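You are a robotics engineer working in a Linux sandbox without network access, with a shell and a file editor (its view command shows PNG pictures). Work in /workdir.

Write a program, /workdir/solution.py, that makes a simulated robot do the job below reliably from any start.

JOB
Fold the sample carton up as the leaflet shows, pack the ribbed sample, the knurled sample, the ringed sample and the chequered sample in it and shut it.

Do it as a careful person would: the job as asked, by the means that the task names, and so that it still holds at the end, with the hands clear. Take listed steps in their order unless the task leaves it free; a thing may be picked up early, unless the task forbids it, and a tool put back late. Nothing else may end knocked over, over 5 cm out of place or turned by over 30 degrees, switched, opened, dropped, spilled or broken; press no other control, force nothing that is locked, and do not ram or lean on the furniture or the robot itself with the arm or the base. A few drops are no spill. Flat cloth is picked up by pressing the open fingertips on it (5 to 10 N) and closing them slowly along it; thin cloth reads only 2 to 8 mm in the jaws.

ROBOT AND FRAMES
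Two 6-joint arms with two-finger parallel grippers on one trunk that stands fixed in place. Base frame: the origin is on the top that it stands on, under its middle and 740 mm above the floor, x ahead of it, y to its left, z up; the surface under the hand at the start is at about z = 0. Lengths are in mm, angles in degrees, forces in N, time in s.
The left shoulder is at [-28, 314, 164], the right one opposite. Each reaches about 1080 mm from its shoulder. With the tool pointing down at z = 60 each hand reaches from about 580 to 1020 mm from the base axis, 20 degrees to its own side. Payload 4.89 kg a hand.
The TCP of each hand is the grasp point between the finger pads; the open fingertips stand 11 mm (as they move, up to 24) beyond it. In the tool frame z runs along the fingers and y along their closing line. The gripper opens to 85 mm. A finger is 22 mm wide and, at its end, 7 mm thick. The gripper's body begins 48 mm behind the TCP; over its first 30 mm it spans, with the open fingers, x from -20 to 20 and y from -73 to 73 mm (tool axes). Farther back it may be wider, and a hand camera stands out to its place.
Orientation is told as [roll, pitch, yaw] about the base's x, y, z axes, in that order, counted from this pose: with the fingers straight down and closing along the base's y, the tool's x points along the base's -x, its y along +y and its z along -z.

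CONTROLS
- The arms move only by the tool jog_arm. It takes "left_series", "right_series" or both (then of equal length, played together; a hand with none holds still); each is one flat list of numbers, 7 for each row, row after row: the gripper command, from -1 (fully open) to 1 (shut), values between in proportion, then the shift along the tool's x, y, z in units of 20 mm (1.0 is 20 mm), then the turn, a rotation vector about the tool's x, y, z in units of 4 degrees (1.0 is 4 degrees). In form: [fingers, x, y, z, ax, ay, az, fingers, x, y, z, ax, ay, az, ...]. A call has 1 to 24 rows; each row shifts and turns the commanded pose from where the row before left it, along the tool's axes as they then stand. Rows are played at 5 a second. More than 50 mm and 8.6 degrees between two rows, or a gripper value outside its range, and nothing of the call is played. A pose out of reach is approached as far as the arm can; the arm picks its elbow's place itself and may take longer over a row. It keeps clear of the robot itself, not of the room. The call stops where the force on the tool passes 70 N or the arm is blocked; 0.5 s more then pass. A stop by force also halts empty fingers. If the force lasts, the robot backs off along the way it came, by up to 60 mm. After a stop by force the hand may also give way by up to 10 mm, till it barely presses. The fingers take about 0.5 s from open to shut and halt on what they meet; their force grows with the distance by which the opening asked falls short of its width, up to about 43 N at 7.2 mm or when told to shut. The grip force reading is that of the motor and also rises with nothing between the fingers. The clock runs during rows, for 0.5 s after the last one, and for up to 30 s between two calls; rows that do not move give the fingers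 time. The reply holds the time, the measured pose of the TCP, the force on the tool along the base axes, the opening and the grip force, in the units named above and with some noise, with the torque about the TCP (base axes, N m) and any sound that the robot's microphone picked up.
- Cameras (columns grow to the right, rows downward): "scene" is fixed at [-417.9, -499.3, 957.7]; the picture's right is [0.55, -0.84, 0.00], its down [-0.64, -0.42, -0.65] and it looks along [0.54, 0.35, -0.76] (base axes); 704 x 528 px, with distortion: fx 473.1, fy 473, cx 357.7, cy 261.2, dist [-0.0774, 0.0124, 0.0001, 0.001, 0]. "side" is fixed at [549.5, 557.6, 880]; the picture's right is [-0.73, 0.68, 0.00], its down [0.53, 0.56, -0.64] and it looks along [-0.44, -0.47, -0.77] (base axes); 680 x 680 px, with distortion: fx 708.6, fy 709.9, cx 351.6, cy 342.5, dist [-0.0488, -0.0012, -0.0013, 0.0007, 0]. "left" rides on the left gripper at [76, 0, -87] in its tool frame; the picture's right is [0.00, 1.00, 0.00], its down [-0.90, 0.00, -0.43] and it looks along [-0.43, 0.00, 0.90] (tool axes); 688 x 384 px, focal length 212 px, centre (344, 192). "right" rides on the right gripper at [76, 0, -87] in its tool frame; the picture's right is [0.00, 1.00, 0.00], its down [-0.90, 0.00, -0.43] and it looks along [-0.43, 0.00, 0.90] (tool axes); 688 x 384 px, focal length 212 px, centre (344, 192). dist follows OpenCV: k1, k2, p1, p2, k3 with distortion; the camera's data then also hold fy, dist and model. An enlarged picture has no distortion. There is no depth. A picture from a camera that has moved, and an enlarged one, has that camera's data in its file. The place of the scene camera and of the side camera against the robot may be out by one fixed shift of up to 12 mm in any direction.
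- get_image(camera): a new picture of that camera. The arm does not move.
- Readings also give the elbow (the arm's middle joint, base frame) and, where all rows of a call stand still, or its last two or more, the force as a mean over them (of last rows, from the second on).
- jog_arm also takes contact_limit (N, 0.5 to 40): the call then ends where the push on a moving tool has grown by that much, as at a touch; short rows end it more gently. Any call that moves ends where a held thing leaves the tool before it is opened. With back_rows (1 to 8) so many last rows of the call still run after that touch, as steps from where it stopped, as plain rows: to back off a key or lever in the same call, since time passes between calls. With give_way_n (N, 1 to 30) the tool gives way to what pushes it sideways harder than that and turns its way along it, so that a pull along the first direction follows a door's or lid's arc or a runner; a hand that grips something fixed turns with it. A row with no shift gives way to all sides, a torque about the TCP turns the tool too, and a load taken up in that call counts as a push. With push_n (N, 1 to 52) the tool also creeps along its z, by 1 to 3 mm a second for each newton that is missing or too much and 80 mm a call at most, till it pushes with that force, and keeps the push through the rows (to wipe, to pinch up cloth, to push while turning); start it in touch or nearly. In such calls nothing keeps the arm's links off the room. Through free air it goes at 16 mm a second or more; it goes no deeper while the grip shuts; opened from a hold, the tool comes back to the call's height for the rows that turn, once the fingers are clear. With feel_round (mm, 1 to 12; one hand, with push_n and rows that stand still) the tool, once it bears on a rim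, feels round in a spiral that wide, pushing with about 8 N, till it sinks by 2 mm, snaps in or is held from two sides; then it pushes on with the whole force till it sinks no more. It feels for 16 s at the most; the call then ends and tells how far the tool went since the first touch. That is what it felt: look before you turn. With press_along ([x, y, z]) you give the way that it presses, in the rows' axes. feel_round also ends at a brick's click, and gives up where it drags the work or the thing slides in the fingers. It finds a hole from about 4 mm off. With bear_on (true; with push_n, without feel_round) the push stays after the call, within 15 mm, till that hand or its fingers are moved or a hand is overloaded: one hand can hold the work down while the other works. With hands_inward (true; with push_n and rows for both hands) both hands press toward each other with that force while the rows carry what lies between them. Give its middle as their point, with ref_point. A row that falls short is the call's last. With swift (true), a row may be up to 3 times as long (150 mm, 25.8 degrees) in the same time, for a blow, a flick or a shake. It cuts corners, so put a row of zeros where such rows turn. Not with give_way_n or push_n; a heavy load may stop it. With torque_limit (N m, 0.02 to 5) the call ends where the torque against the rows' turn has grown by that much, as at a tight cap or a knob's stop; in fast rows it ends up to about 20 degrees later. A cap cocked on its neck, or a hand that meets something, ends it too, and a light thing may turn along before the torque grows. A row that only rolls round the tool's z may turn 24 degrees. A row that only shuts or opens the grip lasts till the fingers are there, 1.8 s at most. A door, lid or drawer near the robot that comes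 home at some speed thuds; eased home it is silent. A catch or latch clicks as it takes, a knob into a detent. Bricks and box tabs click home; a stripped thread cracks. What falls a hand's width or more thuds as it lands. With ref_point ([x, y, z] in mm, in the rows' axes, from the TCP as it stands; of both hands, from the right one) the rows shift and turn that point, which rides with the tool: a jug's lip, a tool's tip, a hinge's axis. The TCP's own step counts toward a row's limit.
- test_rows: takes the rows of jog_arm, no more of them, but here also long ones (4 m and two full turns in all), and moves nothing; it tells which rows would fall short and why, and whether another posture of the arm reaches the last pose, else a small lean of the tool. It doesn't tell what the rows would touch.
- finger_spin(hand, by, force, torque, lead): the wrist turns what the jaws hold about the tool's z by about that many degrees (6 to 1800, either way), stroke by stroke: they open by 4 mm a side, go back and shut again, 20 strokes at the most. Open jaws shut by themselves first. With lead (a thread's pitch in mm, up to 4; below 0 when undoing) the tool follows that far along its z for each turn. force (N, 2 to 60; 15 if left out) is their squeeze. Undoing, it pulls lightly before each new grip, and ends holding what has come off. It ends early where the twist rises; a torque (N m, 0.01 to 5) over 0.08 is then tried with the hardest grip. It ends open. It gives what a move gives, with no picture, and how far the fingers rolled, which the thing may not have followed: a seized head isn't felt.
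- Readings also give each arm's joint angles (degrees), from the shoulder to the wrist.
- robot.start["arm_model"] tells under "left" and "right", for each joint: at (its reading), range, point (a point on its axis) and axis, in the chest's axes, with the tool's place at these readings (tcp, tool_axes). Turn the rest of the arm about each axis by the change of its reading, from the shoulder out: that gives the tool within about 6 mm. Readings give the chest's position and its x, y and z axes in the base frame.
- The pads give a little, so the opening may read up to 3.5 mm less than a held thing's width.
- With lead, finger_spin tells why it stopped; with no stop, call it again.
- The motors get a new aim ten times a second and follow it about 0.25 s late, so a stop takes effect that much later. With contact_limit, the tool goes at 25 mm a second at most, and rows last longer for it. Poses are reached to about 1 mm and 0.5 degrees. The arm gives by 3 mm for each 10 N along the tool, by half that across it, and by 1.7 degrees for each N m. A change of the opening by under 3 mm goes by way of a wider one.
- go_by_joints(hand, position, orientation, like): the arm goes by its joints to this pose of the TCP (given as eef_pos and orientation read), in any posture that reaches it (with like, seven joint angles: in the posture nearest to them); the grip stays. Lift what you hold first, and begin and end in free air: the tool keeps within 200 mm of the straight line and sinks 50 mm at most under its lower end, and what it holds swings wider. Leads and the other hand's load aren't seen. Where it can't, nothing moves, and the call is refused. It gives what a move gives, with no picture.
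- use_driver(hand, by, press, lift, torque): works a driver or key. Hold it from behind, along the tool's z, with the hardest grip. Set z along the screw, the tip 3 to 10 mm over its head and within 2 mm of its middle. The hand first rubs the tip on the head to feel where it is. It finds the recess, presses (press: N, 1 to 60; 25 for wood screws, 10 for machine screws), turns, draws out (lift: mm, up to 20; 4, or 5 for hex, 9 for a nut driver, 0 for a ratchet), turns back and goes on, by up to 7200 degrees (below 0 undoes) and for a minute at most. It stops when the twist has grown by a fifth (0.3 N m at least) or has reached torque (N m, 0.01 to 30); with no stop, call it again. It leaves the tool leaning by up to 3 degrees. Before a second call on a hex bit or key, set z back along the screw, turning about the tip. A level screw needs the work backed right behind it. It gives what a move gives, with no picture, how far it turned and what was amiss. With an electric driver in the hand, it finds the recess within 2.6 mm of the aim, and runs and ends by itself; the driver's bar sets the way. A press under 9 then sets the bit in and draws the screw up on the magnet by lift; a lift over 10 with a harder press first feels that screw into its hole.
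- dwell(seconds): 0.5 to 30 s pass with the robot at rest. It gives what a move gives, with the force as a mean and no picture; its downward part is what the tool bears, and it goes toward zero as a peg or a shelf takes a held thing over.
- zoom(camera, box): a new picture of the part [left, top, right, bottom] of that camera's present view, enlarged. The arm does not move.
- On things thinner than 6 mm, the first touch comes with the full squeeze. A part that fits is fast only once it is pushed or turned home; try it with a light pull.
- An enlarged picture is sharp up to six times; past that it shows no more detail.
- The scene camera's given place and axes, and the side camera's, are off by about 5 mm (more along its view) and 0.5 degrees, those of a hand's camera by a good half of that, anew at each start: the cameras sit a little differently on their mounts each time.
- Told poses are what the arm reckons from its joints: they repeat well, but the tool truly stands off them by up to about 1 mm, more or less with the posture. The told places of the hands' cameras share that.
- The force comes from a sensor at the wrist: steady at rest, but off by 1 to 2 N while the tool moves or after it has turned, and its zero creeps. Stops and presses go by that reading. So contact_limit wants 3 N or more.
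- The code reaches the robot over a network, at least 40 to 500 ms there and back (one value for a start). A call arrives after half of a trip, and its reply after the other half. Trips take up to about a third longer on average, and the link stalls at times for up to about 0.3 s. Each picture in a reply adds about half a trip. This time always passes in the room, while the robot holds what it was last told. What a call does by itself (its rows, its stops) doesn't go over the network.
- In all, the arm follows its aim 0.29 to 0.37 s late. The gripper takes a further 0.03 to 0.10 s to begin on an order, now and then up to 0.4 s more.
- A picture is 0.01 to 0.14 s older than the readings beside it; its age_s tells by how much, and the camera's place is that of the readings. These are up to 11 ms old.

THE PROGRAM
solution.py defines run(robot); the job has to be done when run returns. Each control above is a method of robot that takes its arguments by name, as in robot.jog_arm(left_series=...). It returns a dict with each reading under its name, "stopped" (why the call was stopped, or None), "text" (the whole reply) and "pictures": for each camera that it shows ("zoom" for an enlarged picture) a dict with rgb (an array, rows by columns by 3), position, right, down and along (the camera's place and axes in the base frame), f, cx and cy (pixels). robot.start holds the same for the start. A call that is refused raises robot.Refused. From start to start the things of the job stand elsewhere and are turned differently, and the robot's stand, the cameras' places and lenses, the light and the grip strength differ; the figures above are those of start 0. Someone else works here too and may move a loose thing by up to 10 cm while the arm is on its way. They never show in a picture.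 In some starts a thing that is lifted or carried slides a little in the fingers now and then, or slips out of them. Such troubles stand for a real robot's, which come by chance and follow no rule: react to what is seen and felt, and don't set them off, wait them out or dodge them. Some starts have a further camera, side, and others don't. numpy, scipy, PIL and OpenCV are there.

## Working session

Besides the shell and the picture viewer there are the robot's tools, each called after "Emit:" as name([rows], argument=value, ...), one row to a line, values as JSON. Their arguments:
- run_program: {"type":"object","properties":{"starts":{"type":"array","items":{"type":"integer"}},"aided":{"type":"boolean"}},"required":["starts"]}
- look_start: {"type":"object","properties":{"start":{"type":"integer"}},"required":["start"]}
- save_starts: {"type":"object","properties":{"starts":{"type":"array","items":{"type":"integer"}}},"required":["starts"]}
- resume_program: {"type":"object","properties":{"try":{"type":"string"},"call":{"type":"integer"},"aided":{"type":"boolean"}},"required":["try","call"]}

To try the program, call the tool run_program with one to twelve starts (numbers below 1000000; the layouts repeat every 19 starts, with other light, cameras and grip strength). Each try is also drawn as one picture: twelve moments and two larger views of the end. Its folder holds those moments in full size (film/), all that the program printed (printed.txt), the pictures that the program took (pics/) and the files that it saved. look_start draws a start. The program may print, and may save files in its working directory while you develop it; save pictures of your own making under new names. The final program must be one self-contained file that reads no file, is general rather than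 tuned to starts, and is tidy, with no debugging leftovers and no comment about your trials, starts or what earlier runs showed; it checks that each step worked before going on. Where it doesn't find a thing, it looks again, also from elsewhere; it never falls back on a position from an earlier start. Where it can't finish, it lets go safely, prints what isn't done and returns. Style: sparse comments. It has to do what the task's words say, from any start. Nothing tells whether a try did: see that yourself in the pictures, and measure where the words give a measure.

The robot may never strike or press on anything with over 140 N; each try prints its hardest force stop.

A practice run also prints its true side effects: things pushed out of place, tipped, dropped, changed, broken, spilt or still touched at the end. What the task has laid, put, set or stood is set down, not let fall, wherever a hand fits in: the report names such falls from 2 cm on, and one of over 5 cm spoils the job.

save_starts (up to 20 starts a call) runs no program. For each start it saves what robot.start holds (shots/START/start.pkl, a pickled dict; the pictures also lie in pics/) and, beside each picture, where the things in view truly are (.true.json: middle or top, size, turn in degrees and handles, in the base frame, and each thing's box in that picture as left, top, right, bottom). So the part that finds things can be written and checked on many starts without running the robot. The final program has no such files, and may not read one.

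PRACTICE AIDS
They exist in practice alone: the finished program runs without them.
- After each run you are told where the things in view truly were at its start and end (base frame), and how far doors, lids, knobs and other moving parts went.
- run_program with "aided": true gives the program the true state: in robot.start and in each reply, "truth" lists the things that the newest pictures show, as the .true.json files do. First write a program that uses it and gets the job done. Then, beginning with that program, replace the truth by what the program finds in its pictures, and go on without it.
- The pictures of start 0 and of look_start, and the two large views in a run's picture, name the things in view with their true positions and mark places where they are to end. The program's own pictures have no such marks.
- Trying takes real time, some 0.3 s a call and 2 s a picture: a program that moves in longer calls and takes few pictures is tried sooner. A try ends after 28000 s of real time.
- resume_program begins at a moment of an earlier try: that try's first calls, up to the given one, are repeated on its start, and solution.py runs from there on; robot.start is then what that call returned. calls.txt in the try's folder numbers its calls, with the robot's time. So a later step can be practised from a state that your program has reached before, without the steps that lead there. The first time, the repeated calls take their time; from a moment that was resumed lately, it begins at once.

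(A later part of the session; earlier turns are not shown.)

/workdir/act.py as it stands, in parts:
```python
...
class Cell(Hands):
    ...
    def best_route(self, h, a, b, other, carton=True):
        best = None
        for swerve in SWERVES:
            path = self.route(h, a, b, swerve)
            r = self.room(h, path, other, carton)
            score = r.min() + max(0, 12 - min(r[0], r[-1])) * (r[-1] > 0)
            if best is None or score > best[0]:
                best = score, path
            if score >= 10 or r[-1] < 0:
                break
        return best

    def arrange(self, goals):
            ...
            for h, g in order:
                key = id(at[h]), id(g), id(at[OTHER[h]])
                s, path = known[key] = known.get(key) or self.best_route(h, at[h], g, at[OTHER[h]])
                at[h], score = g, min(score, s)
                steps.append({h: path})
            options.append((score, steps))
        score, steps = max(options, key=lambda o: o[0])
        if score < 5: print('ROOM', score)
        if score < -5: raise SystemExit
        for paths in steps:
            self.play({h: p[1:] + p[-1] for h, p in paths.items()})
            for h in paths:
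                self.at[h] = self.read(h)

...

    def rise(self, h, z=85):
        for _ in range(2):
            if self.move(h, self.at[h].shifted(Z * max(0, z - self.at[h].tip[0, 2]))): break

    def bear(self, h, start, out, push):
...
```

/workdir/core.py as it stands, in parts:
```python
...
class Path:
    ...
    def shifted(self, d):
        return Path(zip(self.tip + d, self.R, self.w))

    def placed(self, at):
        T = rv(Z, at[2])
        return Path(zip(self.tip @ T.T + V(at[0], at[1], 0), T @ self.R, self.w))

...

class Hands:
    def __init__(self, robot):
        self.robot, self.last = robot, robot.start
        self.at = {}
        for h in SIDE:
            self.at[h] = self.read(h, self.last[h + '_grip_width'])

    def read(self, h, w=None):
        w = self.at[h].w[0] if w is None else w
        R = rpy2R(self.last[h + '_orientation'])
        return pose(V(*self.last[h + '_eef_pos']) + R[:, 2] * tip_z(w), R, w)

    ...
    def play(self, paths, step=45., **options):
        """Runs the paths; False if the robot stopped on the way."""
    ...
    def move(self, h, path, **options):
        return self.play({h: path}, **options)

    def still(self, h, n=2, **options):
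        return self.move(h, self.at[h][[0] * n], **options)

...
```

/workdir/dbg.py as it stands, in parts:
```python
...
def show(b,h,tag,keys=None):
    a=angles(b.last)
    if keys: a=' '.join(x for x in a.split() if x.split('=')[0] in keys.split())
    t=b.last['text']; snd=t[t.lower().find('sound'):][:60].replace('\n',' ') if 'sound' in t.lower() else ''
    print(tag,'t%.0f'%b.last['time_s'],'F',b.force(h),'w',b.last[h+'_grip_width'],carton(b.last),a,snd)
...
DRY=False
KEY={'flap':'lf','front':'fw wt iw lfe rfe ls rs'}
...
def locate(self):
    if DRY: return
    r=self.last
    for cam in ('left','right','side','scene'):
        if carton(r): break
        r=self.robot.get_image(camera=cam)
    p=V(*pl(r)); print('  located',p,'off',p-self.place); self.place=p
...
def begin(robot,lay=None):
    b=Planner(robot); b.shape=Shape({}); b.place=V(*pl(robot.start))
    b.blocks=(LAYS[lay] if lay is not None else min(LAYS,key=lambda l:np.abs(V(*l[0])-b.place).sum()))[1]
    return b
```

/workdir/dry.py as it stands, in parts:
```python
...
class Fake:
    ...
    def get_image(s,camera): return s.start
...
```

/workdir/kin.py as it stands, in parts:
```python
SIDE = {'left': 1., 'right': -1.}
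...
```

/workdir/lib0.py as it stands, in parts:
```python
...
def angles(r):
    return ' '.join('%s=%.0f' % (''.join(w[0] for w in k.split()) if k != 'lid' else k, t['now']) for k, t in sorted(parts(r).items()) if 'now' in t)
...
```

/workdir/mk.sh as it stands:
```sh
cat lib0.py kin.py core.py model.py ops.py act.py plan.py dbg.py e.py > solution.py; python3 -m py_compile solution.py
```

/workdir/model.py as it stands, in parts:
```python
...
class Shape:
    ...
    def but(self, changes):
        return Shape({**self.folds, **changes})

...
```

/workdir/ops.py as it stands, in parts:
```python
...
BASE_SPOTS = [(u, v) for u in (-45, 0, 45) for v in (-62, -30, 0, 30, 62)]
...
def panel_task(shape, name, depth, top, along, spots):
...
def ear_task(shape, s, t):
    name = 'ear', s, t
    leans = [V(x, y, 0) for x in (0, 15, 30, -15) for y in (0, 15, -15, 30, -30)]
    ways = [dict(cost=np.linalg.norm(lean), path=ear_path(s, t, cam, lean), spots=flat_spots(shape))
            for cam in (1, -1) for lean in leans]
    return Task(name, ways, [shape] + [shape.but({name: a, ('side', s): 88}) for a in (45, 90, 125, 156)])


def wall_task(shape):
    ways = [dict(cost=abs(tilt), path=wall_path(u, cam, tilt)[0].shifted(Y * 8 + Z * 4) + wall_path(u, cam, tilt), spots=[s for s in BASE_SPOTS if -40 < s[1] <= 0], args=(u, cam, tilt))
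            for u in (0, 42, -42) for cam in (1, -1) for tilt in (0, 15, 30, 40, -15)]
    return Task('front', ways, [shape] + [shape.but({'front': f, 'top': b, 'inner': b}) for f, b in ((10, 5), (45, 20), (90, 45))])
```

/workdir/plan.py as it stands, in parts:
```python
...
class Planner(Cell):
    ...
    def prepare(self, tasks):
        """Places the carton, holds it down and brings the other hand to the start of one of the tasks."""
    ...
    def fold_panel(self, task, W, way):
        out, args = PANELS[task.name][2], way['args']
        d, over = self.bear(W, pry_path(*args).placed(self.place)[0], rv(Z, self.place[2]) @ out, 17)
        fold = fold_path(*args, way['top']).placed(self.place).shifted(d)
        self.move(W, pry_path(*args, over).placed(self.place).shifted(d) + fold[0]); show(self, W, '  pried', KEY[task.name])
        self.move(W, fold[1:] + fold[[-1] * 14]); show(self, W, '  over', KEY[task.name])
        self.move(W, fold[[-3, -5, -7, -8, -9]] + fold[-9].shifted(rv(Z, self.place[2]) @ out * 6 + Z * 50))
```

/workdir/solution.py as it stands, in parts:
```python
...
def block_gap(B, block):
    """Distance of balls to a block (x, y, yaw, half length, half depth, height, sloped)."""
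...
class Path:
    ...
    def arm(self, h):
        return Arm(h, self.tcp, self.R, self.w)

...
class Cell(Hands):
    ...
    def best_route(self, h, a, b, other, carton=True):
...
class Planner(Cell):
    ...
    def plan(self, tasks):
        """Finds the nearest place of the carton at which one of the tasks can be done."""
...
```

```bash
cd /workdir && cat plan.py dbg.py e.py dry.py; cat layouts.py | head -40; cat last.sh mont.py
```

```text
POSTS = ((0, 0, 47), (60, 420, 78), (60, -420, 78))
HOLDS = [(tool(level(cam), level(way), tilt), tilt) for tilt in (0, 15, 30) for way in range(0, 360 if tilt else 1, 45)
         for cam in range(0, 360, 90)]


class Holds:
    """The ways a shut finger can press on the given spots without meeting a raised panel."""

    def __init__(self, spots, shapes):
        holds = [(V(*s, 3) - Z * tip_corner(R, -Z)[2], R, 0., k, tilt) for k, s in enumerate(spots) for R, tilt in HOLDS]
        hands = Path(x[:3] for x in holds).arm('left').hand
        free = np.min([s.gap(hands) for s in shapes], 0) > 4
        holds = [x for x, ok in zip(holds, free) if ok]
        self.spots, self.poses, self.balls = spots, Path(x[:3] for x in holds), hands[free]
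        self.spot, self.tilt = np.array([x[3:] for x in holds]).T


class Task:
    """One fold: the paths that would do it, the spots that hold the carton meanwhile, the shapes it goes through."""

    def __init__(self, name, ways, shapes):
        self.name, self.shapes = name, shapes
        self.ways = sorted(ways, key=lambda w: w['cost'])
        for w in self.ways:
            path = w['path'].dense(60, 25)
            w['keys'] = path[np.unique(np.linspace(0, len(path) - 1, 12).astype(int))]
        self.keys = Path(x for w in self.ways for x in w['keys'])
        self.cuts = np.cumsum([0] + [len(w['keys']) for w in self.ways])
        self.holds = Holds(sorted({s for w in self.ways for s in w['spots']}), shapes)

    def partners(self, way):
        """The holds that suit a way and keep clear of its hand."""
        if 'partners' not in way:
            i = np.flatnonzero(np.isin(self.holds.spot, [self.holds.spots.index(s) for s in way['spots']]))
            for hand in way['keys'].arm('left').hand:
                i = i[gap(self.holds.balls[i], hand) > 3]
            way['partners'] = i
        return way['partners']


class Planner(Cell):
    def carton_room(self, shape, at):
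        p = to_base(at, shape.rim)
        up = p[(p[:, 2] > 4) & (p[:, 2] < 130)]
        d = [block_gap(np.c_[p, 0 * p[:, 0]], b) for b in self.blocks]
        d += [np.hypot(up[:, 0] - x, up[:, 1] - y).min() - r for x, y, r in POSTS if len(up)]
        return min(d + [at[0] - 10, 440 - p[:, 1].max()])

    def slides(self, a, b):
        least = min(7, self.carton_room(self.shape, a) - .5)
        n = 2 + int(max(np.hypot(*(b - a)[:2]) / 15, abs(b - a)[2] / 3))
        return all(self.carton_room(self.shape, at) >= least for at in np.linspace(a, b, n)[:0:-1])

    def effort(self, h, holds, q):
        cost = abs(q - self.at[h].arm(h).q).max(1) / 4 + holds.tilt / 3
        return cost - 25 * (self.holder == h) * self.stays(h, holds.poses.placed(self.place))

    def stays(self, h, poses):
        return (np.linalg.norm(poses.tip - self.at[h].tip, axis=1) < 9) & (abs(poses.R - self.at[h].R).max((1, 2)) < .08)

    def fit(self, task, at, need, cross):
        """The cheapest pair of way and hold with that much room, at one place of the carton."""
        found = []
        for W, H in (('left', 'right'), ('right', 'left')):
            A = task.keys.placed(at).arm(W)
            room = np.minimum.reduceat(self.free(A), task.cuts[:-1])
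            B = None
            for k in np.flatnonzero(room >= need):
                way, rows = task.ways[k], slice(task.cuts[k], task.cuts[k + 1])
                if abs(np.diff(A.q[rows], axis=0)).max() > 120:
                    continue
                if B is None:
                    B = task.holds.poses.placed(at).arm(H)
                    held, cost = self.free(B), self.effort(H, task.holds, B.q)
                i = task.partners(way)
                crossed = (B.hand[:, -4, 1] - A.hand[rows, -4, 1].mean()) * SIDE[W]
                i = i[(held[i] >= need) & (crossed[i] < cross)]
                r = np.minimum(held[i], room[k])
                for balls in A.all[rows]:
                    r = np.minimum(r, gap(B.all[i], balls))
                    i, r = i[r >= need], r[r >= need]
                if len(i):
                    c = cost[i] + way['cost'] - 1.5 * np.minimum(r, 25) + abs(A.q[rows][0] - self.at[W].arm(W).q).max() / 8
                    c += np.clip(crossed[i] + 60, 0, 250) / 3
                    j = c.argmin()
                    found.append((c[j], task, W, way, task.holds.poses[i[j]], r[j]))
                    if sum(f[2] == W for f in found) >= 4:
                        break
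        for f in sorted(found, key=lambda f: f[0])[:3]:
            if self.reachable({f[2]: f[3]['path'][0].placed(at), OTHER[f[2]]: f[4].placed(at)}):
                return f

    def reachable(self, goals):
        for a, b in (('left', 'right'), ('right', 'left')):
            if all(self.best_route(h, PARK[h], goals[h], other, False)[0] > 4 for h, other in ((a, PARK[b]), (b, goals[a]))):
                return True
        return False

    def grips(self, goal, holds, wish):
        """Presses that take the carton to the goal: one for a shift, two far apart for a turn."""
        way = np.linspace(self.place, goal, 4)
        usable = {}
        for h in SIDE:
            arms = [holds.poses.placed(at).arm(h) for at in way]
            room = np.min([self.free(A) for A in arms], 0)
            cost = self.effort(h, holds, arms[0].q) - np.minimum(room, 25)
            if h in wish:
                cost -= 40 * ((abs(holds.poses.tip - wish[h].tip).max(1) < 1) & (abs(holds.poses.R - wish[h].R).max((1, 2)) < .01))
            i = np.flatnonzero((room >= 6) & (abs(arms[0].q - arms[-1].q).max(1) < 130))
            usable[h] = i[np.argsort(cost[i])], cost, arms
        best = None
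        for h, (order, cost, arms) in usable.items():
            if abs(goal - self.place)[2] < 1:
                pairs = [(cost[i], {h: i}) for i in order[:1]]
            else:
                pairs, (others, other_cost, other_arms) = [], usable[OTHER[h]]
                for i in order[:30]:
                    j = others[np.linalg.norm(holds.poses.tip[others] - holds.poses.tip[i], axis=1) > 190]
                    for A, B in zip(arms, other_arms):
                        j = j[gap(B.all[j], A.all[i]) > 12]
                    j = j[(arms[0].hand[i, -4, 1] - other_arms[0].hand[j, -4, 1]) * SIDE[h] > -20]
                    pairs += [(cost[i] + other_cost[k], {h: i, OTHER[h]: k}) for k in j[:1]]
            best = min(pairs + ([best] if best else []), key=lambda p: p[0], default=None)
        return best and {h: holds.poses[i] for h, i in best[1].items()}

    def plan(self, tasks):
        """Finds the nearest place of the carton at which one of the tasks can be done."""
        here = self.place
        places = [V(x, y, psi) for x in range(30, 311, 20) for y in range(0, 331, 20) for psi in range(-75, 11, 17)]
        places += [here + V(x, y, 0) for x in range(-200, 201, 20) for y in range(-200, 201, 20) if x or y]
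        places.sort(key=lambda at: np.hypot(*(at - here)[:2]) + (40 + 2 * abs(at - here)[2]) * (at[2] != here[2]))
        holds, open_places = None, {}
        for need, cross in ((10, 50), (5, 120), (1, 500)):
            for k, at in enumerate([here] + places):
                if k not in open_places:
                    clear = k == 0 or self.carton_room(self.shape, at) > 7
                    open_places[k] = clear and [t for t in tasks if all(self.carton_room(s, at) > 5 for s in t.shapes[1:])]
                    if k and open_places[k] and not self.slides(here, at):
                        open_places[k] = []
                found = [f for f in (self.fit(t, at, need + 3 * (k > 0), cross - 10 * (k > 0)) for t in open_places[k] or []) if f]
                if found:
                    _, task, W, way, hold, room = min(found, key=lambda f: f[0])
                    holds = holds or Holds(flat_spots(self.shape), [self.shape])
                    grips = {} if k == 0 else self.grips(at, holds, {OTHER[W]: hold})
                    if grips is not None:
                        return task, W, way, hold, at, grips, room

    def slide(self, goal, grips):
        """Presses on the carton and takes it along over the table."""
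        if not all(h == self.holder and self.stays(h, g.placed(self.place))[0] for h, g in grips.items()):
            self.release()
            self.arrange({h: g.placed(self.place).shifted(Z * 3) for h, g in grips.items()})
        self.release()
        idle = {h: self.force(h)[2] for h in grips}
        press = {h: pose(V(*self.at[h].tip[0, :2], g.tip[0, 2] - 3), self.at[h].R[0]) for h, g in grips.items()}
        for _ in range(4):
            self.play({h: p[[0, 0]] for h, p in press.items()})
            felt = {h: self.force(h)[2] - idle[h] for h in grips}
            press = {h: p.shifted(Z * max(-3, (felt[h] - 18) / 3.5)) for h, p in press.items()}
            if min(felt.values()) > 5:
                break
        local = {h: pose(to_carton(self.place, p.tip[0]), rv(Z, -self.place[2]) @ p.R[0]) for h, p in press.items()}
        n = 2 + int(max(np.hypot(*(goal - self.place)[:2]) / 14, abs(goal - self.place)[2] / 3))
        way = [self.place, *np.linspace(self.place, goal, n), goal]
        self.play({h: Path(x for at in way for x in p.placed(at)) for h, p in local.items()})
        print('  slid', {h: self.force(h) for h in grips})
        self.play({h: self.at[h].shifted(Z * 14) for h in grips})
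        self.place = goal

    def prepare(self, tasks):
        """Places the carton, holds it down and brings the other hand to the start of one of the tasks."""
        for _ in range(4):
            task, W, way, hold, at, grips, room = self.plan(tasks)
            print('plan', task.name, W, at, 'cost %.0f room %.0f' % (way['cost'], room), list(grips), 't %.0f' % self.last['time_s'])
            if not grips:
                break
            self.slide(at, grips)
            self.locate()
        H, hold = OTHER[W], hold.placed(self.place)
        goals = {W: way['path'][0].placed(self.place)}
        if not (self.holder == H and self.stays(H, hold)[0]):
            self.release()
            goals[H] = hold.shifted(Z * 1.5)
        self.arrange(goals)
        if H in goals:
            self.hold(H, 40)
        return task, W, way

    def fold_panel(self, task, W, way):
        out, args = PANELS[task.name][2], way['args']
        d, over = self.bear(W, pry_path(*args).placed(self.place)[0], rv(Z, self.place[2]) @ out, 17)
        fold = fold_path(*args, way['top']).placed(self.place).shifted(d)
        self.move(W, pry_path(*args, over).placed(self.place).shifted(d) + fold[0]); show(self, W, '  pried', KEY[task.name])
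        self.move(W, fold[1:] + fold[[-1] * 14]); show(self, W, '  over', KEY[task.name])
        self.move(W, fold[[-3, -5, -7, -8, -9]] + fold[-9].shifted(rv(Z, self.place[2]) @ out * 6 + Z * 50))
def pl(r):
    c,yaw,_=carton(r); return (c[0],c[1],yaw%360-180)
def show(b,h,tag,keys=None):
    a=angles(b.last)
    if keys: a=' '.join(x for x in a.split() if x.split('=')[0] in keys.split())
    t=b.last['text']; snd=t[t.lower().find('sound'):][:60].replace('\n',' ') if 'sound' in t.lower() else ''
    print(tag,'t%.0f'%b.last['time_s'],'F',b.force(h),'w',b.last[h+'_grip_width'],carton(b.last),a,snd)
def shot(robot,cam,name,box=None):
    r = robot.zoom(camera=cam, box=box) if box else robot.get_image(camera=cam)
    cv2.imwrite(name + '.png', r['pictures']['zoom' if box else cam]['rgb'][:, :, ::-1]); return r
B6=[(453,102,-86,210,96.5,265,True),(310,-293,160,158,45,25,False)]
DRY=False
KEY={'flap':'lf','front':'fw wt iw lfe rfe ls rs'}
for s,c in ((1,'l'),(-1,'r')):
    KEY['side',s]=c+'s'; KEY['wing',s]=c+'lw'; KEY['ear',s,1]=c+'s '+c+'fe'; KEY['ear',s,-1]=c+'s '+c+'be'
def locate(self):
    if DRY: return
    r=self.last
    for cam in ('left','right','side','scene'):
        if carton(r): break
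        r=self.robot.get_image(camera=cam)
    p=V(*pl(r)); print('  located',p,'off',p-self.place); self.place=p
Planner.locate=locate
LAYS=[((20.0, 165.0, -15.0), [(410.0, 188.0, -100.0, 210.0, 96.5, 265.0, 1.0), (199.1, -230.9, -154.9, 158.0, 45.0, 25.0, 0.0)]), ((167.0, 182.0, -30.0), [(478.0, 69.0, -104.0, 210.0, 96.5, 265.0, 1.0), (289.3, -255.1, -168.1, 158.0, 45.0, 25.0, 0.0)]), ((72.0, 180.0, -24.0), [(449.0, 85.0, -80.0, 210.0, 96.5, 265.0, 1.0), (287.6, -299.3, 29.4, 158.0, 45.0, 25.0, 0.0)]), ((35.0, 168.0, 4.0), [(425.0, 103.0, -81.0, 210.0, 96.5, 265.0, 1.0), (133.3, -263.7, 170.4, 158.0, 45.0, 25.0, 0.0)]), ((41.0, 228.0, 17.0), [(454.0, 117.0, -88.0, 210.0, 96.5, 265.0, 1.0), (213.1, -295.5, -77.3, 158.0, 45.0, 25.0, 0.0)]), ((175.0, 230.0, -6.0), [(480.0, 76.0, -91.0, 210.0, 96.5, 265.0, 1.0), (166.0, -232.5, 148.5, 158.0, 45.0, 25.0, 0.0)]), ((210.0, 164.0, -1.0), [(453.0, 102.0, -86.0, 210.0, 96.5, 265.0, 1.0), (309.6, -293.2, 159.5, 158.0, 45.0, 25.0, 0.0)]), ((47.0, 225.0, -29.0), [(385.0, 34.0, -100.0, 210.0, 96.5, 265.0, 1.0), (130.7, -290.5, -8.8, 158.0, 45.0, 25.0, 0.0)]), ((89.0, 235.0, 25.0), [(400.0, 143.0, -83.0, 210.0, 96.5, 265.0, 1.0), (253.0, -264.9, 61.2, 158.0, 45.0, 25.0, 0.0)]), ((83.0, 182.0, -22.0), [(461.0, 125.0, -90.0, 210.0, 96.5, 265.0, 1.0), (298.6, -253.9, -164.5, 158.0, 45.0, 25.0, 0.0)]), ((80.0, 219.0, -2.0), [(443.0, 68.0, -72.0, 210.0, 96.5, 265.0, 1.0), (159.5, -274.2, 3.3, 158.0, 45.0, 25.0, 0.0)]), ((110.0, 233.0, -13.0), [(443.0, 93.0, -88.0, 210.0, 96.5, 265.0, 1.0), (290.3, -269.0, -28.8, 158.0, 45.0, 25.0, 0.0)]), ((72.0, 182.0, -12.0), [(492.0, 83.0, -75.0, 210.0, 96.5, 265.0, 1.0), (282.5, -291.5, 168.9, 158.0, 45.0, 25.0, 0.0)]), ((37.0, 165.0, -8.0), [(390.0, 105.0, -97.0, 210.0, 96.5, 265.0, 1.0), (206.3, -242.9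, -26.3, 158.0, 45.0, 25.0, 0.0)]), ((15.0, 216.0, -7.0), [(437.0, 119.0, -100.0, 210.0, 96.5, 265.0, 1.0), (152.0, -231.7, -171.7, 158.0, 45.0, 25.0, 0.0)]), ((171.0, 216.0, 12.0), [(426.0, 121.0, -77.0, 210.0, 96.5, 265.0, 1.0), (230.2, -247.8, -3.5, 158.0, 45.0, 25.0, 0.0)]), ((102.0, 204.0, 11.0), [(453.0, 14.0, -99.0, 210.0, 96.5, 265.0, 1.0), (116.5, -241.1, -177.5, 158.0, 45.0, 25.0, 0.0)]), ((66.0, 236.0, 34.0), [(465.0, 109.0, -91.0, 210.0, 96.5, 265.0, 1.0), (291.6, -219.8, -160.2, 158.0, 45.0, 25.0, 0.0)]), ((29.0, 201.0, 11.0), [(450.0, 109.0, -78.0, 210.0, 96.5, 265.0, 1.0), (150.3, -244.8, 164.5, 158.0, 45.0, 25.0, 0.0)])]
def begin(robot,lay=None):
    b=Planner(robot); b.shape=Shape({}); b.place=V(*pl(robot.start))
    b.blocks=(LAYS[lay] if lay is not None else min(LAYS,key=lambda l:np.abs(V(*l[0])-b.place).sum()))[1]
    return b
def run(robot):
    b=begin(robot)
    todo=[1,-1]
    while todo:
        task,W,way=b.prepare([panel_task(b.shape,('side',s),50,143,(0,30,-30,60,-60),BASE_SPOTS) for s in todo])
        b.fold_panel(task,W,way); b.shape=b.shape.but({task.name:77}); todo.remove(task.name[1]); show(b,W,'  done',KEY[task.name]); b.locate()
    todo=[(s,t) for s in (1,-1) for t in (1,-1)]
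    while todo:
        task,W,way=b.prepare([ear_task(b.shape,*k) for k in todo])
        b.move(W,way['path'].placed(b.place)); b.shape=b.shape.but({task.name:88}); todo.remove(task.name[1:]); show(b,W,'  done',KEY[task.name]); b.locate()
    task,W,way=b.prepare([wall_task(b.shape)])
    print('way',way['args'],W)
import sys,pickle,numpy as np,json,glob
import solution as S
from scipy.spatial.transform import Rotation as Rot
class Fake:
    class Refused(Exception): pass
    def __init__(s,i):
        s.start=pickle.load(open(f'shots/{i}/start.pkl','rb')); s.r=dict(s.start); th={}
        for f in glob.glob(f'shots/{i}/pics/*.true.json'):
            for t in json.load(open(f))['things']: th[t['name']]=t
        s.start['truth']=s.r['truth']=list(th.values()); s.r['stopped']=None
    def jog_arm(s,**k):
        r=dict(s.r); r['stopped']=None
        for h in ('left','right'):
            a=k.get(h+'_series')
            if not a: continue
            p=np.array(r[h+'_eef_pos']); R=S.rpy2R(r[h+'_orientation']); a=np.reshape(a,(-1,7))
            for x in a:
                assert np.linalg.norm(x[1:4])<2.5 and np.linalg.norm(x[4:])<2.15
                p=p+R@x[1:4]*20; R=R@Rot.from_rotvec(x[4:]*4,degrees=True).as_matrix()
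            r[h+'_eef_pos']=list(p); r[h+'_orientation']=list(S.R2rpy(R)); r[h+'_grip_width']=round((1-x[0])*42.5,1)
        r['time_s']=round(r['time_s']+.2*max(len(k.get(h+'_series',[])) for h in ('left','right'))/7+.8,1); s.r=r; return r
    def get_image(s,camera): return s.start
    def zoom(s,camera,box): return dict(s.start,pictures={'zoom':s.start['pictures'][camera]})
    def dwell(s,seconds): return s.r
S.DRY=True; S.LAYOUT=int(sys.argv[1])
import os; f=Fake(int(sys.argv[1])); os.chdir('tmp'); S.run(f)
import json, glob, numpy as np, math
LAY={}
for i in range(19):
    th={}
    for f in glob.glob(f'/workdir/shots/{i}/pics/*.true.json'):
        for t in json.load(open(f))['things']: th[t['name']]=t
    S=np.array([th[n+' sample']['centre'][:2] for n in ('ribbed','knurled','ringed','chequered')])
    d=S[0]-S[3]; d/=np.linalg.norm(d); c=S.mean(0)+1.5*d
    L=th['sample carton leaflet']; C=th['sample carton']
    LAY[i]=dict(carton=(C['centre'][0],C['centre'][1],(C['yaw']%360)-180),leaf=(L['centre'][0],L['centre'][1],L['yaw'],210,96.5,265,True),
       board=(c[0],c[1],math.degrees(math.atan2(d[1],d[0])),158,45,25,False),samples=S)
#!/bin/bash
ls -d /workdir/runs/* | sort | tail -1
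import sys, cv2, numpy as np, glob, os
# mont.py cols width files...
cols=int(sys.argv[1]); W=int(sys.argv[2]); g=[]
for f in sys.argv[3:]:
    im=cv2.imread(f); im=cv2.resize(im,(W,int(im.shape[0]*W/im.shape[1])),interpolation=cv2.INTER_AREA)
    cv2.putText(im,os.path.basename(f)[:-4],(4,16),0,0.55,(0,255,255),1,cv2.LINE_AA); g.append(im)
rows=[]
for i in range(0,len(g),cols):
    r=g[i:i+cols]; H=max(x.shape[0] for x in r)
    r=[np.pad(x,((0,H-x.shape[0]),(0,0),(0,0))) for x in r]+[np.zeros((H,W,3),np.uint8)]*(cols-len(r))
    rows.append(np.hstack(r))
cv2.imwrite('/workdir/tmp/v.png',np.vstack(rows))
```

```bash
cd /workdir && ls shots/1/pics && python3 mont.py 2 800 shots/1/pics/*scene.png shots/1/pics/*left.png shots/1/pics/*right.png $(ls shots/1/pics/*side.png 2>/dev/null); python3 - <<'E'
import pickle,json,glob
for i in range(19):
    s=pickle.load(open(f'shots/{i}/start.pkl','rb'))
    th={}
    for f in glob.glob(f'shots/{i}/pics/*.true.json'):
        for t in json.load(open(f))['things']: th[t['name']]=t
    L=th['sample carton leaflet']
    print(i,s['left_eef_pos'],s['right_eef_pos'],list(s['pictures']),L['centre'],L['size'],L['yaw'],L.get('tilt'))
print([k for k in th])
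E
head -c 1500 runs/022*/printed.txt; head -12 runs/022*/calls.txt | cut -c1-250
```

```text
000_left.json
000_left.png
000_left.true.json
000_right.json
000_right.png
000_right.true.json
000_scene.json
000_scene.png
000_scene.true.json
000_side.json
000_side.png
000_side.true.json
0 [464.4, -92.8, 273.8] [513.9, -569.3, 275.9] ['scene', 'right', 'left', 'side'] [410.0, 188.0, 133.0] [420.0, 193.0, 265.0] -100.0 0
1 [557.2, 62.5, 283.3] [523.5, -452.9, 336.1] ['scene', 'right', 'left', 'side'] [478.0, 69.0, 133.0] [420.0, 193.0, 265.0] -104.0 0
2 [474.5, -14.5, 292.2] [327.2, -771.8, 323.7] ['scene', 'right', 'left', 'side'] [449.0, 85.0, 133.0] [420.0, 193.0, 265.0] -80.0 0
3 [559.6, -40.5, 317.7] [379.2, -587.3, 330.1] ['scene', 'right', 'left', 'side'] [425.0, 103.0, 133.0] [420.0, 193.0, 265.0] -81.0 0
4 [561.8, -1.5, 239.2] [318.3, -792.2, 239.8] ['scene', 'right', 'left', 'side'] [454.0, 117.0, 133.0] [420.0, 193.0, 265.0] -88.0 0
5 [539.2, 155.0, 319.2] [488.1, -276.6, 295.6] ['scene', 'right', 'left', 'side'] [480.0, 76.0, 133.0] [420.0, 193.0, 265.0] -91.0 0
6 [560.3, 24.8, 262.1] [528.9, -597.8, 292.7] ['scene', 'right', 'left', 'side'] [453.0, 102.0, 133.0] [420.0, 193.0, 265.0] -86.0 0
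7 [474.4, -4.3, 281.1] [313.5, -785.7, 317.9] ['scene', 'right', 'left', 'side'] [385.0, 34.0, 133.0] [420.0, 193.0, 265.0] -100.0 0
8 [473.8, -33.4, 287.6] [300.1, -757.0, 253.3] ['scene', 'right', 'left', 'side'] [400.0, 143.0, 133.0] [420.0, 193.0, 265.0] -83.0 0
9 [474.4, 16.9, 282.9] [533.7, -425.0, 253.7] ['scene', 'right', 'left', 'side'] [461.0, 125.0, 133.0] [420.0, 193.0, 265.0] -90.0 0
10 [561.4, -11.2, 317.4] [294.1, -756.3, 276.6] ['scene', 'right', 'left', 'side'] [443.0, 68.0, 133.0] [420.0, 193.0, 265.0] -72.0 0
11 [557.9, 58.0, 287.7] [484.2, -385.8, 324.6] ['scene', 'right', 'left', 'side'] [443.0, 93.0, 133.0] [420.0, 193.0, 265.0] -88.0 0
12 [385.6, -47.9, 335.7] [555.7, -535.4, 256.9] ['scene', 'right', 'left', 'side'] [492.0, 83.0, 133.0] [420.0, 193.0, 265.0] -75.0 0
13 [560.6, -28.5, 325.9] [448.1, -567.2, 253.0] ['scene', 'right', 'left', 'side'] [390.0, 105.0, 133.0] [420.0, 193.0, 265.0] -97.0 0
14 [386.8, -39.1, 275.8] [569.8, -502.0, 245.4] ['scene', 'right', 'left', 'side'] [437.0, 119.0, 133.0] [420.0, 193.0, 265.0] -100.0 0
15 [548.1, 123.7, 302.0] [552.0, -471.4, 284.5] ['scene', 'right', 'left', 'side'] [426.0, 121.0, 133.0] [420.0, 193.0, 265.0] -77.0 0
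16 [474.3, 19.9, 271.6] [495.3, -485.3, 251.2] ['scene', 'right', 'left', 'side'] [453.0, 14.0, 133.0] [420.0, 193.0, 265.0] -99.0 0
17 [546.9, 125.5, 313.9] [573.5, -365.9, 278.7] ['scene', 'right', 'left', 'side'] [465.0, 109.0, 133.0] [420.0, 193.0, 265.0] -91.0 0
18 [559.7, -37.8, 309.6] [446.0, -562.1, 285.1] ['scene', 'right', 'left', 'side'] [450.0, 109.0, 133.0] [420.0, 193.0, 265.0] -78.0 0
['sample carton', 'ribbed sample', 'sample carton inside', 'knurled sample', 'ringed sample', 'chequered sample', 'sample carton leaflet']
plan ('side', 1) left [167. 182. -30.] cost 0 room 24 [] t 0
STOP stopped in row 9 (left hand): the force on the tool passed its limit at 70 N (the readings are from after the stop); the commanded pose is now the mea
STOP stopped in row 3 (left hand): the force on the tool passed its limit at 78 N (the readings are from after the stop); the commanded pose is now the mea
STOP stopped in row 3 (left hand): the force on the tool passed its limit at 98 N (the readings are from after the stop); the commanded pose is now the mea
  bear dz -0.8 True felt 2.8 is [ 60.2 -21.5 138.9]
  pried t26 F [-0.2 -0.6  0.2] w 0.0 ([74.0, 230.0, 2.0], 167.0, 0) ls=-0 
  over t33 F [ 5.2 -2.4 16.9] w 0.0 ([72.0, 231.0, 2.0], 167.0, 0) ls=0 
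  done t35 F [ 0.5  0.  -0.1] w 0.0 ([72.0, 231.0, 2.0], 167.0, 0) ls=0 
  located [ 72. 231. -13.] off [-95.  49.  17.]
plan ('side', -1) left [ 52. 191. -13.] cost 0 room 21 ['right'] t 35
  slid {'right': array([ 1.7,  4.1, 13.2])}
  located [ 44. 203. -12.] off [-8. 12.  1.]
plan ('side', -1) left [ 24. 203. -12.] cost 0 room 21 ['right'] t 46
  slid {'right': array([ 5.3, -0.6, 14.6])}
  located [ 28. 204. -13.] off [ 4.  1. -1.]
plan ('side', -1) left [ 28. 204. -13.] cost 0 room 18 [] t 53
  bear dz -4.3 True felt 6.7 is [ 5.1 -1.7 -2.9]
  pried t76 F [0.8 1.2 3.6] w 0.0 ([8.0, 210.0, 2.0], 172.0, 0) rs=-6 
  over t83 F [-0.1  0.5  0. ] w 0.0 ([8.0, 210.0, 2.0], 172.0, 0) rs=-1 
  done t85 F [ 0.   0.2 -0.4] w 0.0 ([8.0, 211.0, 2.0], 172.0, 0) rs=-1 
  l1 7.2 s jog_arm
2 9.9 s jog_arm
3 12.2 s jog_arm
4 14.5 s jog_arm
5 15.6 s jog_arm
6 16.6 s jog_arm
7 17.8 s jog_arm
8 18.9 s jog_arm
9 20.0 s jog_arm
10 21.1 s jog_arm
11 22.1 s jog_arm
12 25.7 s jog_arm
```

View /workdir/tmp/v.png

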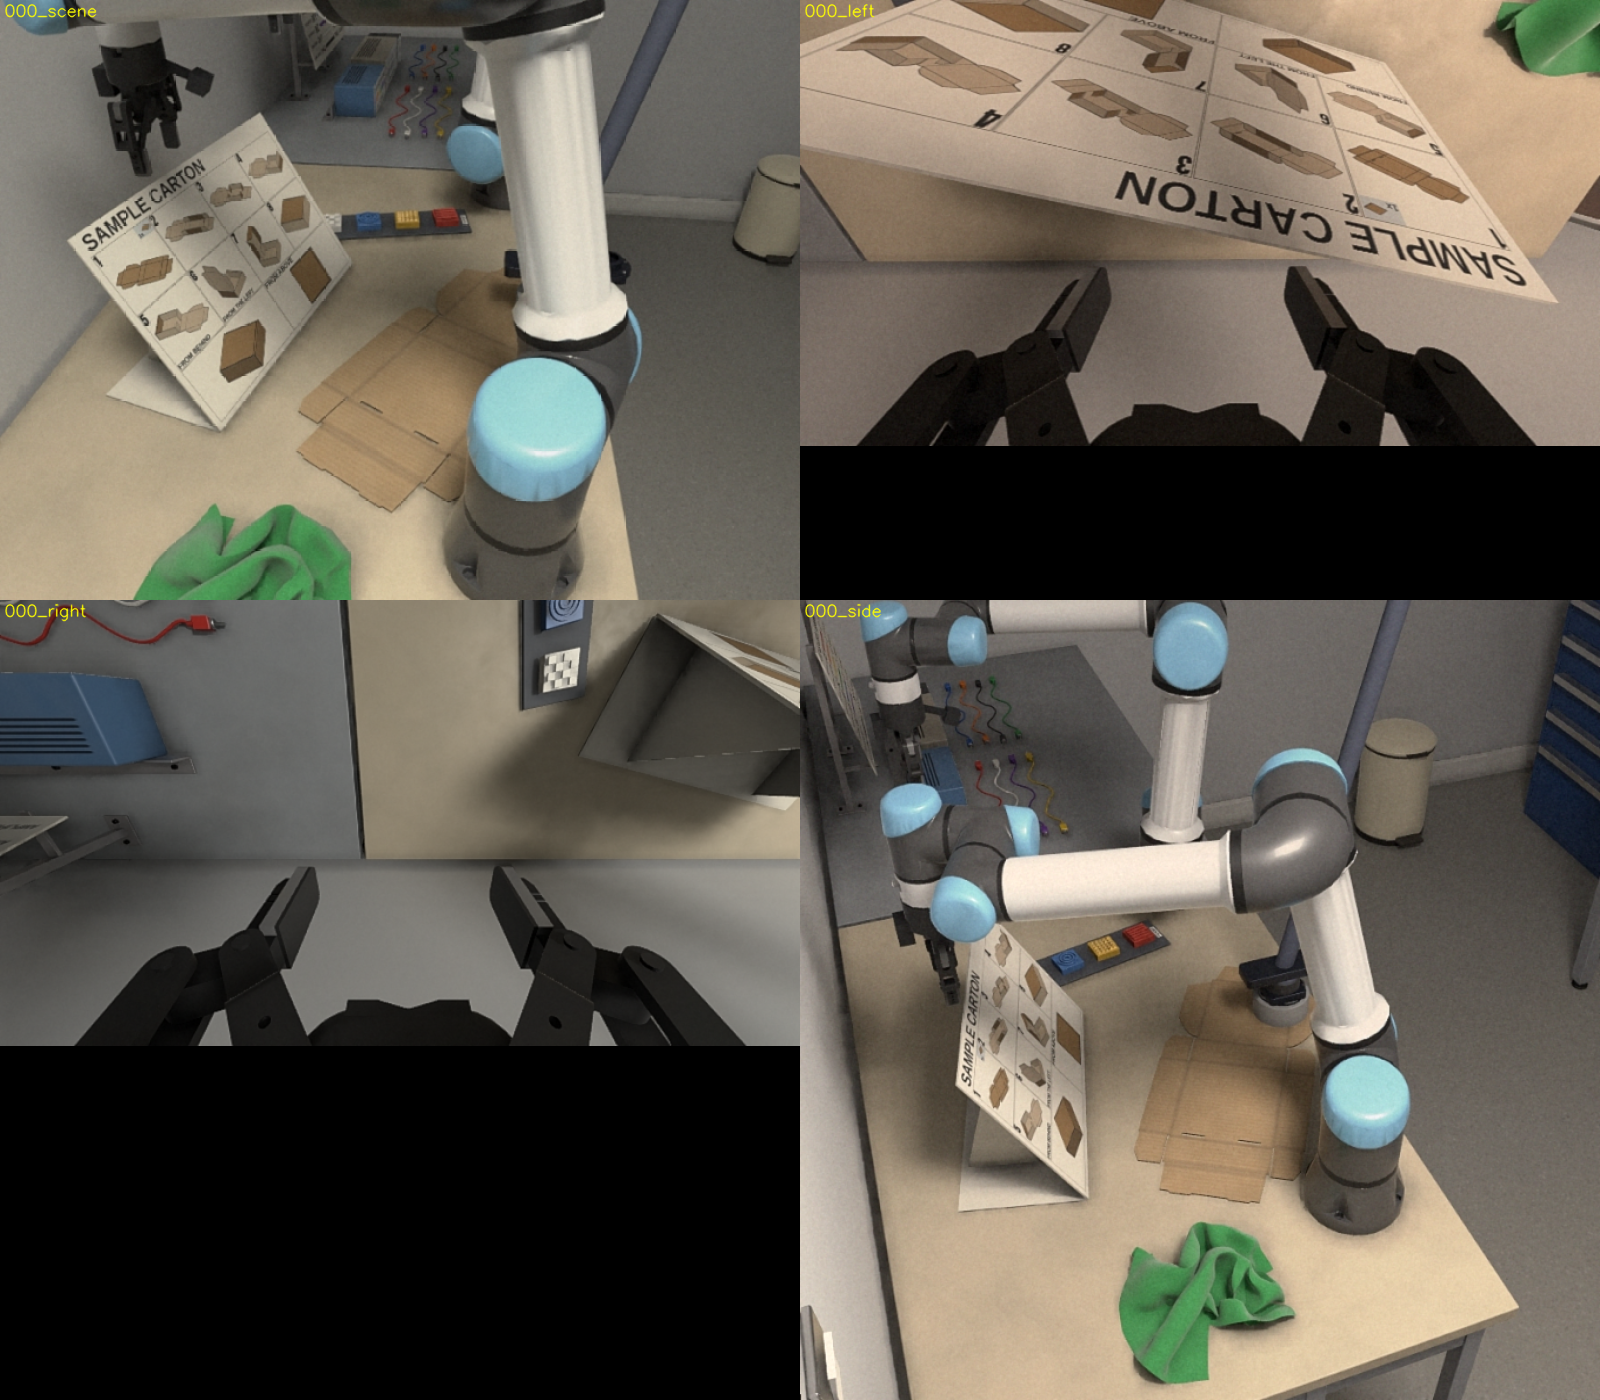

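```bash
cd /workdir && python3 - <<'E'
import re
s=open('act.py').read()
s=s.replace("""            score = r.min() + max(0, 12 - min(r[0], r[-1])) * (r[-1] > 0)
""","""            gone = np.r_[0, np.cumsum(np.linalg.norm(np.diff(path.tip, axis=0), axis=1))]
            grace = np.maximum(12 - r[0] - gone / 12, (12 - r[-1] - (gone[-1] - gone) / 12) * (r[-1] > 0))
            score = (r + np.maximum(grace, 0)).min()
""")
s=s.replace("        if score < -5: raise SystemExit\n","        if score < -5:\n            raise Failed('no clear way for the arms')\n")
s=s.replace("            self.play({h: p[1:] + p[-1] for h, p in paths.items()})\n","            self.must({h: p[1:] + p[-1] for h, p in paths.items()})\n")
s=s.replace("""    def rise(self, h, z=85):
        for _ in range(2):
            if self.move(h, self.at[h].shifted(Z * max(0, z - self.at[h].tip[0, 2]))): break
""","""    def rise(self, h, z=85):
        self.must({h: self.at[h].shifted(Z * max(0, z - self.at[h].tip[0, 2]))})
""")
open('act.py','w').write(s)
s=open('core.py').read()
s=s.replace("""class Hands:
""","""class Failed(Exception):
    pass


class Hands:
""")
s=s.replace("""    def still(self""","""    def must(self, paths, **options):
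        for _ in range(3):
            if self.play(paths, **options):
                return
            if 'left the' not in self.last['stopped'] or max(map(len, paths.values())) > 1:
                break
        raise Failed(self.last['stopped'])

    def still(self""")
open('core.py','w').write(s)
s=open('dbg.py').read()
s=s.replace("    return b\n","    if lay is None: b.must({h: b.at[h].shifted(Z*max(0,345-b.at[h].tip[0,2])) for h in SIDE})\n    return b\n")
open('dbg.py','w').write(s)
E
grep -rh "STOP" runs/*/printed.txt | cut -c1-170 | sed 's/row [0-9]*//; s/[0-9]* N//' | sort | uniq -c | sort -rn | head; cat > e.py <<'E'
def now(b,name):
    k=KEY[name].split()[-1]
    for cam in (None,'left','right','side','scene'):
        r=b.last if cam is None else b.robot.get_image(camera=cam)
        for x in angles(r).split():
            if x.split('=')[0]==k: return float(x.split('=')[1])
def run(robot):
    b=begin(robot)
    todo=[1,-1]
    while todo:
        task,W,way=b.prepare([panel_task(b.shape,('side',s),50,143,(0,30,-30,60,-60),BASE_SPOTS) for s in todo])
        b.fold_panel(task,W,way); b.shape=b.shape.but({task.name:77}); todo.remove(task.name[1]); show(b,W,'  done',KEY[task.name]); b.locate()
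        if not DRY and now(b,task.name)<60: return
    todo=[(s,t) for s in (1,-1) for t in (1,-1)]
    while todo:
        task,W,way=b.prepare([ear_task(b.shape,*k) for k in todo])
        b.must({W:way['path'].placed(b.place)}); b.shape=b.shape.but({task.name:88}); todo.remove(task.name[1:]); show(b,W,'  done',KEY[task.name]); b.locate()
        if not DRY and now(b,task.name)<60: return
    task,W,way=b.prepare([wall_task(b.shape)])
    print('way',way['args'],W)
E
sh mk.sh; export OMP_NUM_THREADS=1 OPENBLAS_NUM_THREADS=1; time python3 dry.py 1 | grep -E "plan|ROOM|way"
```

```text
      4 STOP stopped in  (right hand): the force on the tool passed its limit at  (the readings are from after the stop); the commanded pose is now the me
      4 STOP stopped in  (left hand): the force on the tool passed its limit at  (the readings are from after the stop); the commanded pose is now the mea
      3 STOP stopped in  (right hand): the force on the tool passed its limit at  (the readings are from after the stop); the commanded pose is now the m
      3 STOP stopped in  (left hand): the held thing left the tool; the commanded pose is now the measured one
      3 STOP stopped in  (left hand): the force on the tool changed by as much as was asked; the commanded pose now lies on the row's line, as far along as the tool got
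      1 STOP stopped in  (right hand): the held thing left the tool; the commanded pose is now the measured one
      1 STOP stopped in  (left hand): the arm was blocked (arm near the robot's body); the commanded pose is now the measured one
plan ('side', 1) left [167. 182. -30.] cost 0 room 24 [] t 1
plan ('side', -1) left [167. 182. -30.] cost 15 room 24 [] t 42
plan ('ear', 1, -1) right [167. 182. -30.] cost 15 room 25 [] t 78
plan ('ear', 1, 1) left [167. 182. -30.] cost 0 room 20 [] t 101
plan ('ear', -1, -1) left [167. 182. -30.] cost 0 room 11 [] t 123
plan ('ear', -1, 1) right [227. 122. -30.] cost 0 room 15 ['left'] t 142
plan ('ear', -1, 1) right [227. 122. -30.] cost 0 room 15 [] t 155
plan front left [227. 122. -30.] cost 0 room 30 [] t 175
way (42, -1, 0) left
real	0m15.393s
user	0m14.988s
sys	0m0.336s
```

Emit:
run_program(starts=[1], aided=true)

```text
start 1: the program crashed; ended at 13 s after 4 calls; force stops 1, the hardest at 105 N; side effects: none; picture: runs/023_start1/film.png
truly, at the start (base frame, mm): sample carton middle [167.0, 182.0, 2.0], turned 150.0 degrees; ribbed sample middle [179.0, -278.0, 16.0], turned -75.0 degrees; sample carton inside top [166.0, 180.0, 3.0], turned 150.0 degrees; knurled sample middle [254.0, -263.0, 16.0], turned -80.0 degrees; ringed sample middle [328.0, -247.0, 16.0], turned -76.0 degrees; chequered sample middle [402.0, -231.0, 16.0], turned -80.0 degrees; sample carton leaflet middle [478.0, 69.0, 133.0], turned -104.0 degrees; sample carton left front ear middle [316.0, 227.0, 2.0], turned to -0.0 degrees (shut 90.0, open 0.0); sample carton left side middle [260.0, 129.0, 2.0], turned to -0.0 degrees (shut 90.0, open 0.0)
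truly, at the end (base frame, mm): sample carton middle [59.0, 237.0, 2.0], turned 170.0 degrees; ribbed sample middle [179.0, -278.0, 16.0], turned -75.0 degrees; sample carton inside top [59.0, 235.0, 3.0], turned 170.0 degrees; knurled sample middle [254.0, -263.0, 16.0], turned -80.0 degrees; ringed sample middle [328.0, -247.0, 16.0], turned -76.0 degrees; sample carton left side middle [164.0, 218.0, 2.0], turned to -0.0 degrees (shut 90.0, open 0.0); sample carton left back ear middle [145.0, 108.0, 2.0], turned to 0.1 degrees (shut 90.0, open 0.0); sample carton back wall middle [39.0, 126.0, 2.0], turned to 0.0 degrees (shut 90.0, open 0.0); sample carton left front ear middle [184.0, 329.0, 2.0], turned to 0.0 degrees (shut 90.0, open 0.0); sample carton front wall middle [79.0, 347.0, 2.0], turned to -0.0 degrees (shut 90.0, open 0.0); sample carton leaflet middle [396.0, 299.0, 133.0], turned -131.0 degrees; sample carton right side middle [-47.0, 255.0, 2.0], turned to 0.0 degrees (shut 90.0, open 0.0); sample carton wall top middle [84.0, 376.0, 2.0], turned to 0.0 degrees (shut 90.0, open 0.0); sample carton left lid wing middle [115.0, 1.0, 2.0], turned to 0.0 degrees (shut 90.0, open 0.0); sample carton right back ear middle [-66.0, 145.0, 2.0], turned to 0.1 degrees (shut 90.0, open 0.0); sample carton lid middle [20.0, 21.0, 2.0], turned to 0.0 degrees (shut 90.0, open 0.0)
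truly, parts that move: sample carton left front ear turns from 90 (shut) to 0 (open) degrees: -0 at the start, -0 to -0 on the way, 0 at the end; sample carton left side turns from 90 (shut) to 0 (open) degrees: -0 at the start, -0 to -0 on the way, -0 at the end; sample carton left back ear turns from 90 (shut) to 0 (open) degrees: 0 at the start, 0 to 0.1 on the way, 0.1 at the end; sample carton back wall turns from 90 (shut) to 0 (open) degrees: -0 at the start, -0 to -0 on the way, 0 at the end; sample carton left lid wing turns from 90 (shut) to 0 (open) degrees: 0 at the start, 0 to 0 on the way, 0 at the end; sample carton front wall turns from 90 (shut) to 0 (open) degrees: -0 at the start, -0 to -0 on the way, -0 at the end; sample carton wall top turns from 90 (shut) to 0 (open) degrees: 0 at the start, 0 to 0 on the way, 0 at the end; sample carton lid turns from 90 (shut) to 0 (open) degrees: 0 at the start, 0 to 0 on the way, 0 at the end
plan ('side', 1) left [167. 182. -30.] cost 0 room 24 [] t 1
STOP stopped in row 12 (left hand): the force on the tool passed its limit at 105 N (the readings are from after the stop); the commanded pose is now the m
Traceback (most recent call last):
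  File "solution.py", line 831, in run
    task,W,way=b.prepare([panel_task(b.shape,('side',s),50,143,(0,30,-30,60,-60),BASE_SPOTS) for s in todo])
               ~~~~~~~~~^^^^^^^^^^^^^^^^^^^^^^^^^^^^^^^^^^^^^^^^^^^^^^^^^^^^^^^^^^^^^^^^^^^^^^^^^^^^^^^^^^^^
  File "solution.py", line 780, in prepare
    self.arrange(goals)
    ~~~~~~~~~~~~^^^^^^^
  File "solution.py", line 558, in arrange
    self.must({h: p[1:] + p[-1] for h, p in paths.items()})
    ~~~~~~~~~^^^^^^^^^^^^^^^^^^^^^^^^^^^^^^^^^^^^^^^^^^^^^^
  File "solution.py", line 315, in must
    raise Failed(self.last['stopped'])
<run_path>.Failed: stopped in row 12 (left hand): the force on the tool passed its limit at 105 N (the readings are from after the stop); the commanded pose is now the measured one
```

```bash
cd /workdir && cat > tmp/d2.py <<'E'
import sys; sys.path.insert(0,'/workdir')
import solution as S, numpy as np
src=open('dry.py').read().split("S.DRY=True")[0]; exec(src)
S.DRY=True
f=Fake(1); b=S.begin(f); print(b.blocks, b.place)
task,W,way,hold,at,grips,room=b.plan([S.panel_task(b.shape,('side',s),50,143,(0,30,-30,60,-60),S.BASE_SPOTS) for s in (1,-1)])
g=way['path'][0].placed(b.place)
s,p=b.best_route('left',b.at['left'],g,None)
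print(s); print(np.c_[p.tip,b.room('left',p),S.block_gap(p.arm('left').all,b.blocks[0])])
E
python3 tmp/d2.py
```

```text
[(478.0, 69.0, -104.0, 210.0, 96.5, 265.0, 1.0), (289.3, -255.1, -168.1, 158.0, 45.0, 25.0, 0.0)] [167. 182. -30.]
45.59934616088867
[[557.2  62.5 345.   79.   79. ]
 [557.2  62.5 345.   79.   79. ]
 [542.   68.7 319.2  53.2  53.2]
 [525.   75.7 292.7  45.6  45.6]
 [506.1  83.5 266.3  48.2  48.2]
 [485.5  92.  239.9  52.   52. ]
 [463.1 101.4 213.1  56.1  56.1]
 [439.  111.5 187.1  60.8  60.8]
 [413.3 122.3 161.   67.4  67.4]
 [386.1 133.8 135.2  75.7  75.7]
 [357.4 145.9 109.9  79.   86.1]
 [327.3 158.7  85.   79.   98.2]
 [327.3 158.7  44.6  74.4  74.4]
 [327.3 158.7   4.2  59.   59. ]]
```

```bash
cd /workdir && cat vis.py && python3 - <<'E'
import pickle,numpy as np,cv2,math
s=pickle.load(open('shots/1/start.pkl','rb'))
def ray(p,uv):
    K=np.array([[p['f'],0,p['cx']],[0,p.get('fy',p['f']),p['cy']],[0,0,1]])
    x=cv2.undistortPoints(np.array([[uv]],float),K,np.array(p.get('dist',[0]*5),float))[0,0]
    d=np.array(p['right'])*x[0]+np.array(p['down'])*x[1]+np.array(p['along']); return np.array(p['position']),d/np.linalg.norm(d)
def tri(*rs):
    A=sum(np.eye(3)-np.outer(d,d) for o,d in rs); b=sum((np.eye(3)-np.outer(d,d))@o for o,d in rs); return np.linalg.solve(A,b)
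P=s['pictures']; k=P['scene']['rgb'].shape[1]/800; k2=P['side']['rgb'].shape[1]/800; k3=688/800
c,sn=math.cos(math.radians(-104)),math.sin(math.radians(-104))
def loc(p): dx,dy=p[0]-478,p[1]-69; return np.round([dx*c+dy*sn,dy*c-dx*sn,p[2]])
print(loc(tri(ray(P['scene'],(68*k,238*k)),ray(P['side'],(157*k2,486*k2)),ray(P['left'],(757*k3,302*k3)))))
print(loc(tri(ray(P['scene'],(220*k,429*k)),ray(P['side'],(287*k2,597*k2)))))
print(loc(tri(ray(P['scene'],(107*k,397*k)),ray(P['side'],(160*k2,610*k2)))))
E
```

```text
import numpy as np, cv2, pickle, math
def project(p, P):
    d = np.asarray(P, float) - p['position']
    z = d @ p['along']; x = d @ p['right'] / z; y = d @ p['down'] / z
    if 'dist' in p and p.get('dist') is not None:
        k1, k2, p1, p2, k3 = p['dist']; r2 = x*x + y*y
        s = 1 + r2*(k1 + r2*(k2 + r2*k3))
        x, y = x*s + 2*p1*x*y + p2*(r2 + 2*x*x), y*s + p1*(r2 + 2*y*y) + 2*p2*x*y
    return np.stack([p['f']*x + p['cx'], p.get('fy', p['f'])*y + p['cy']], -1)
def rect(p, c, psi, z, u0, u1, v0, v1, s):
    """rows: u (down), cols: v (right)"""
    U, Vv = np.meshgrid(np.arange(u0, u1, 1/s), np.arange(v0, v1, 1/s), indexing='ij')
    cs, sn = math.cos(math.radians(psi)), math.sin(math.radians(psi))
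    P = np.stack([c[0] + cs*U - sn*Vv, c[1] + sn*U + cs*Vv, np.full_like(U, z)], -1)
    m = project(p, P).astype(np.float32) - 0.5
    return cv2.remap(p['rgb'], m[..., 0], m[..., 1], cv2.INTER_CUBIC)
[-208.   54.  270.]
[-200.  -93.    3.]
[-204.   97.    1.]
```

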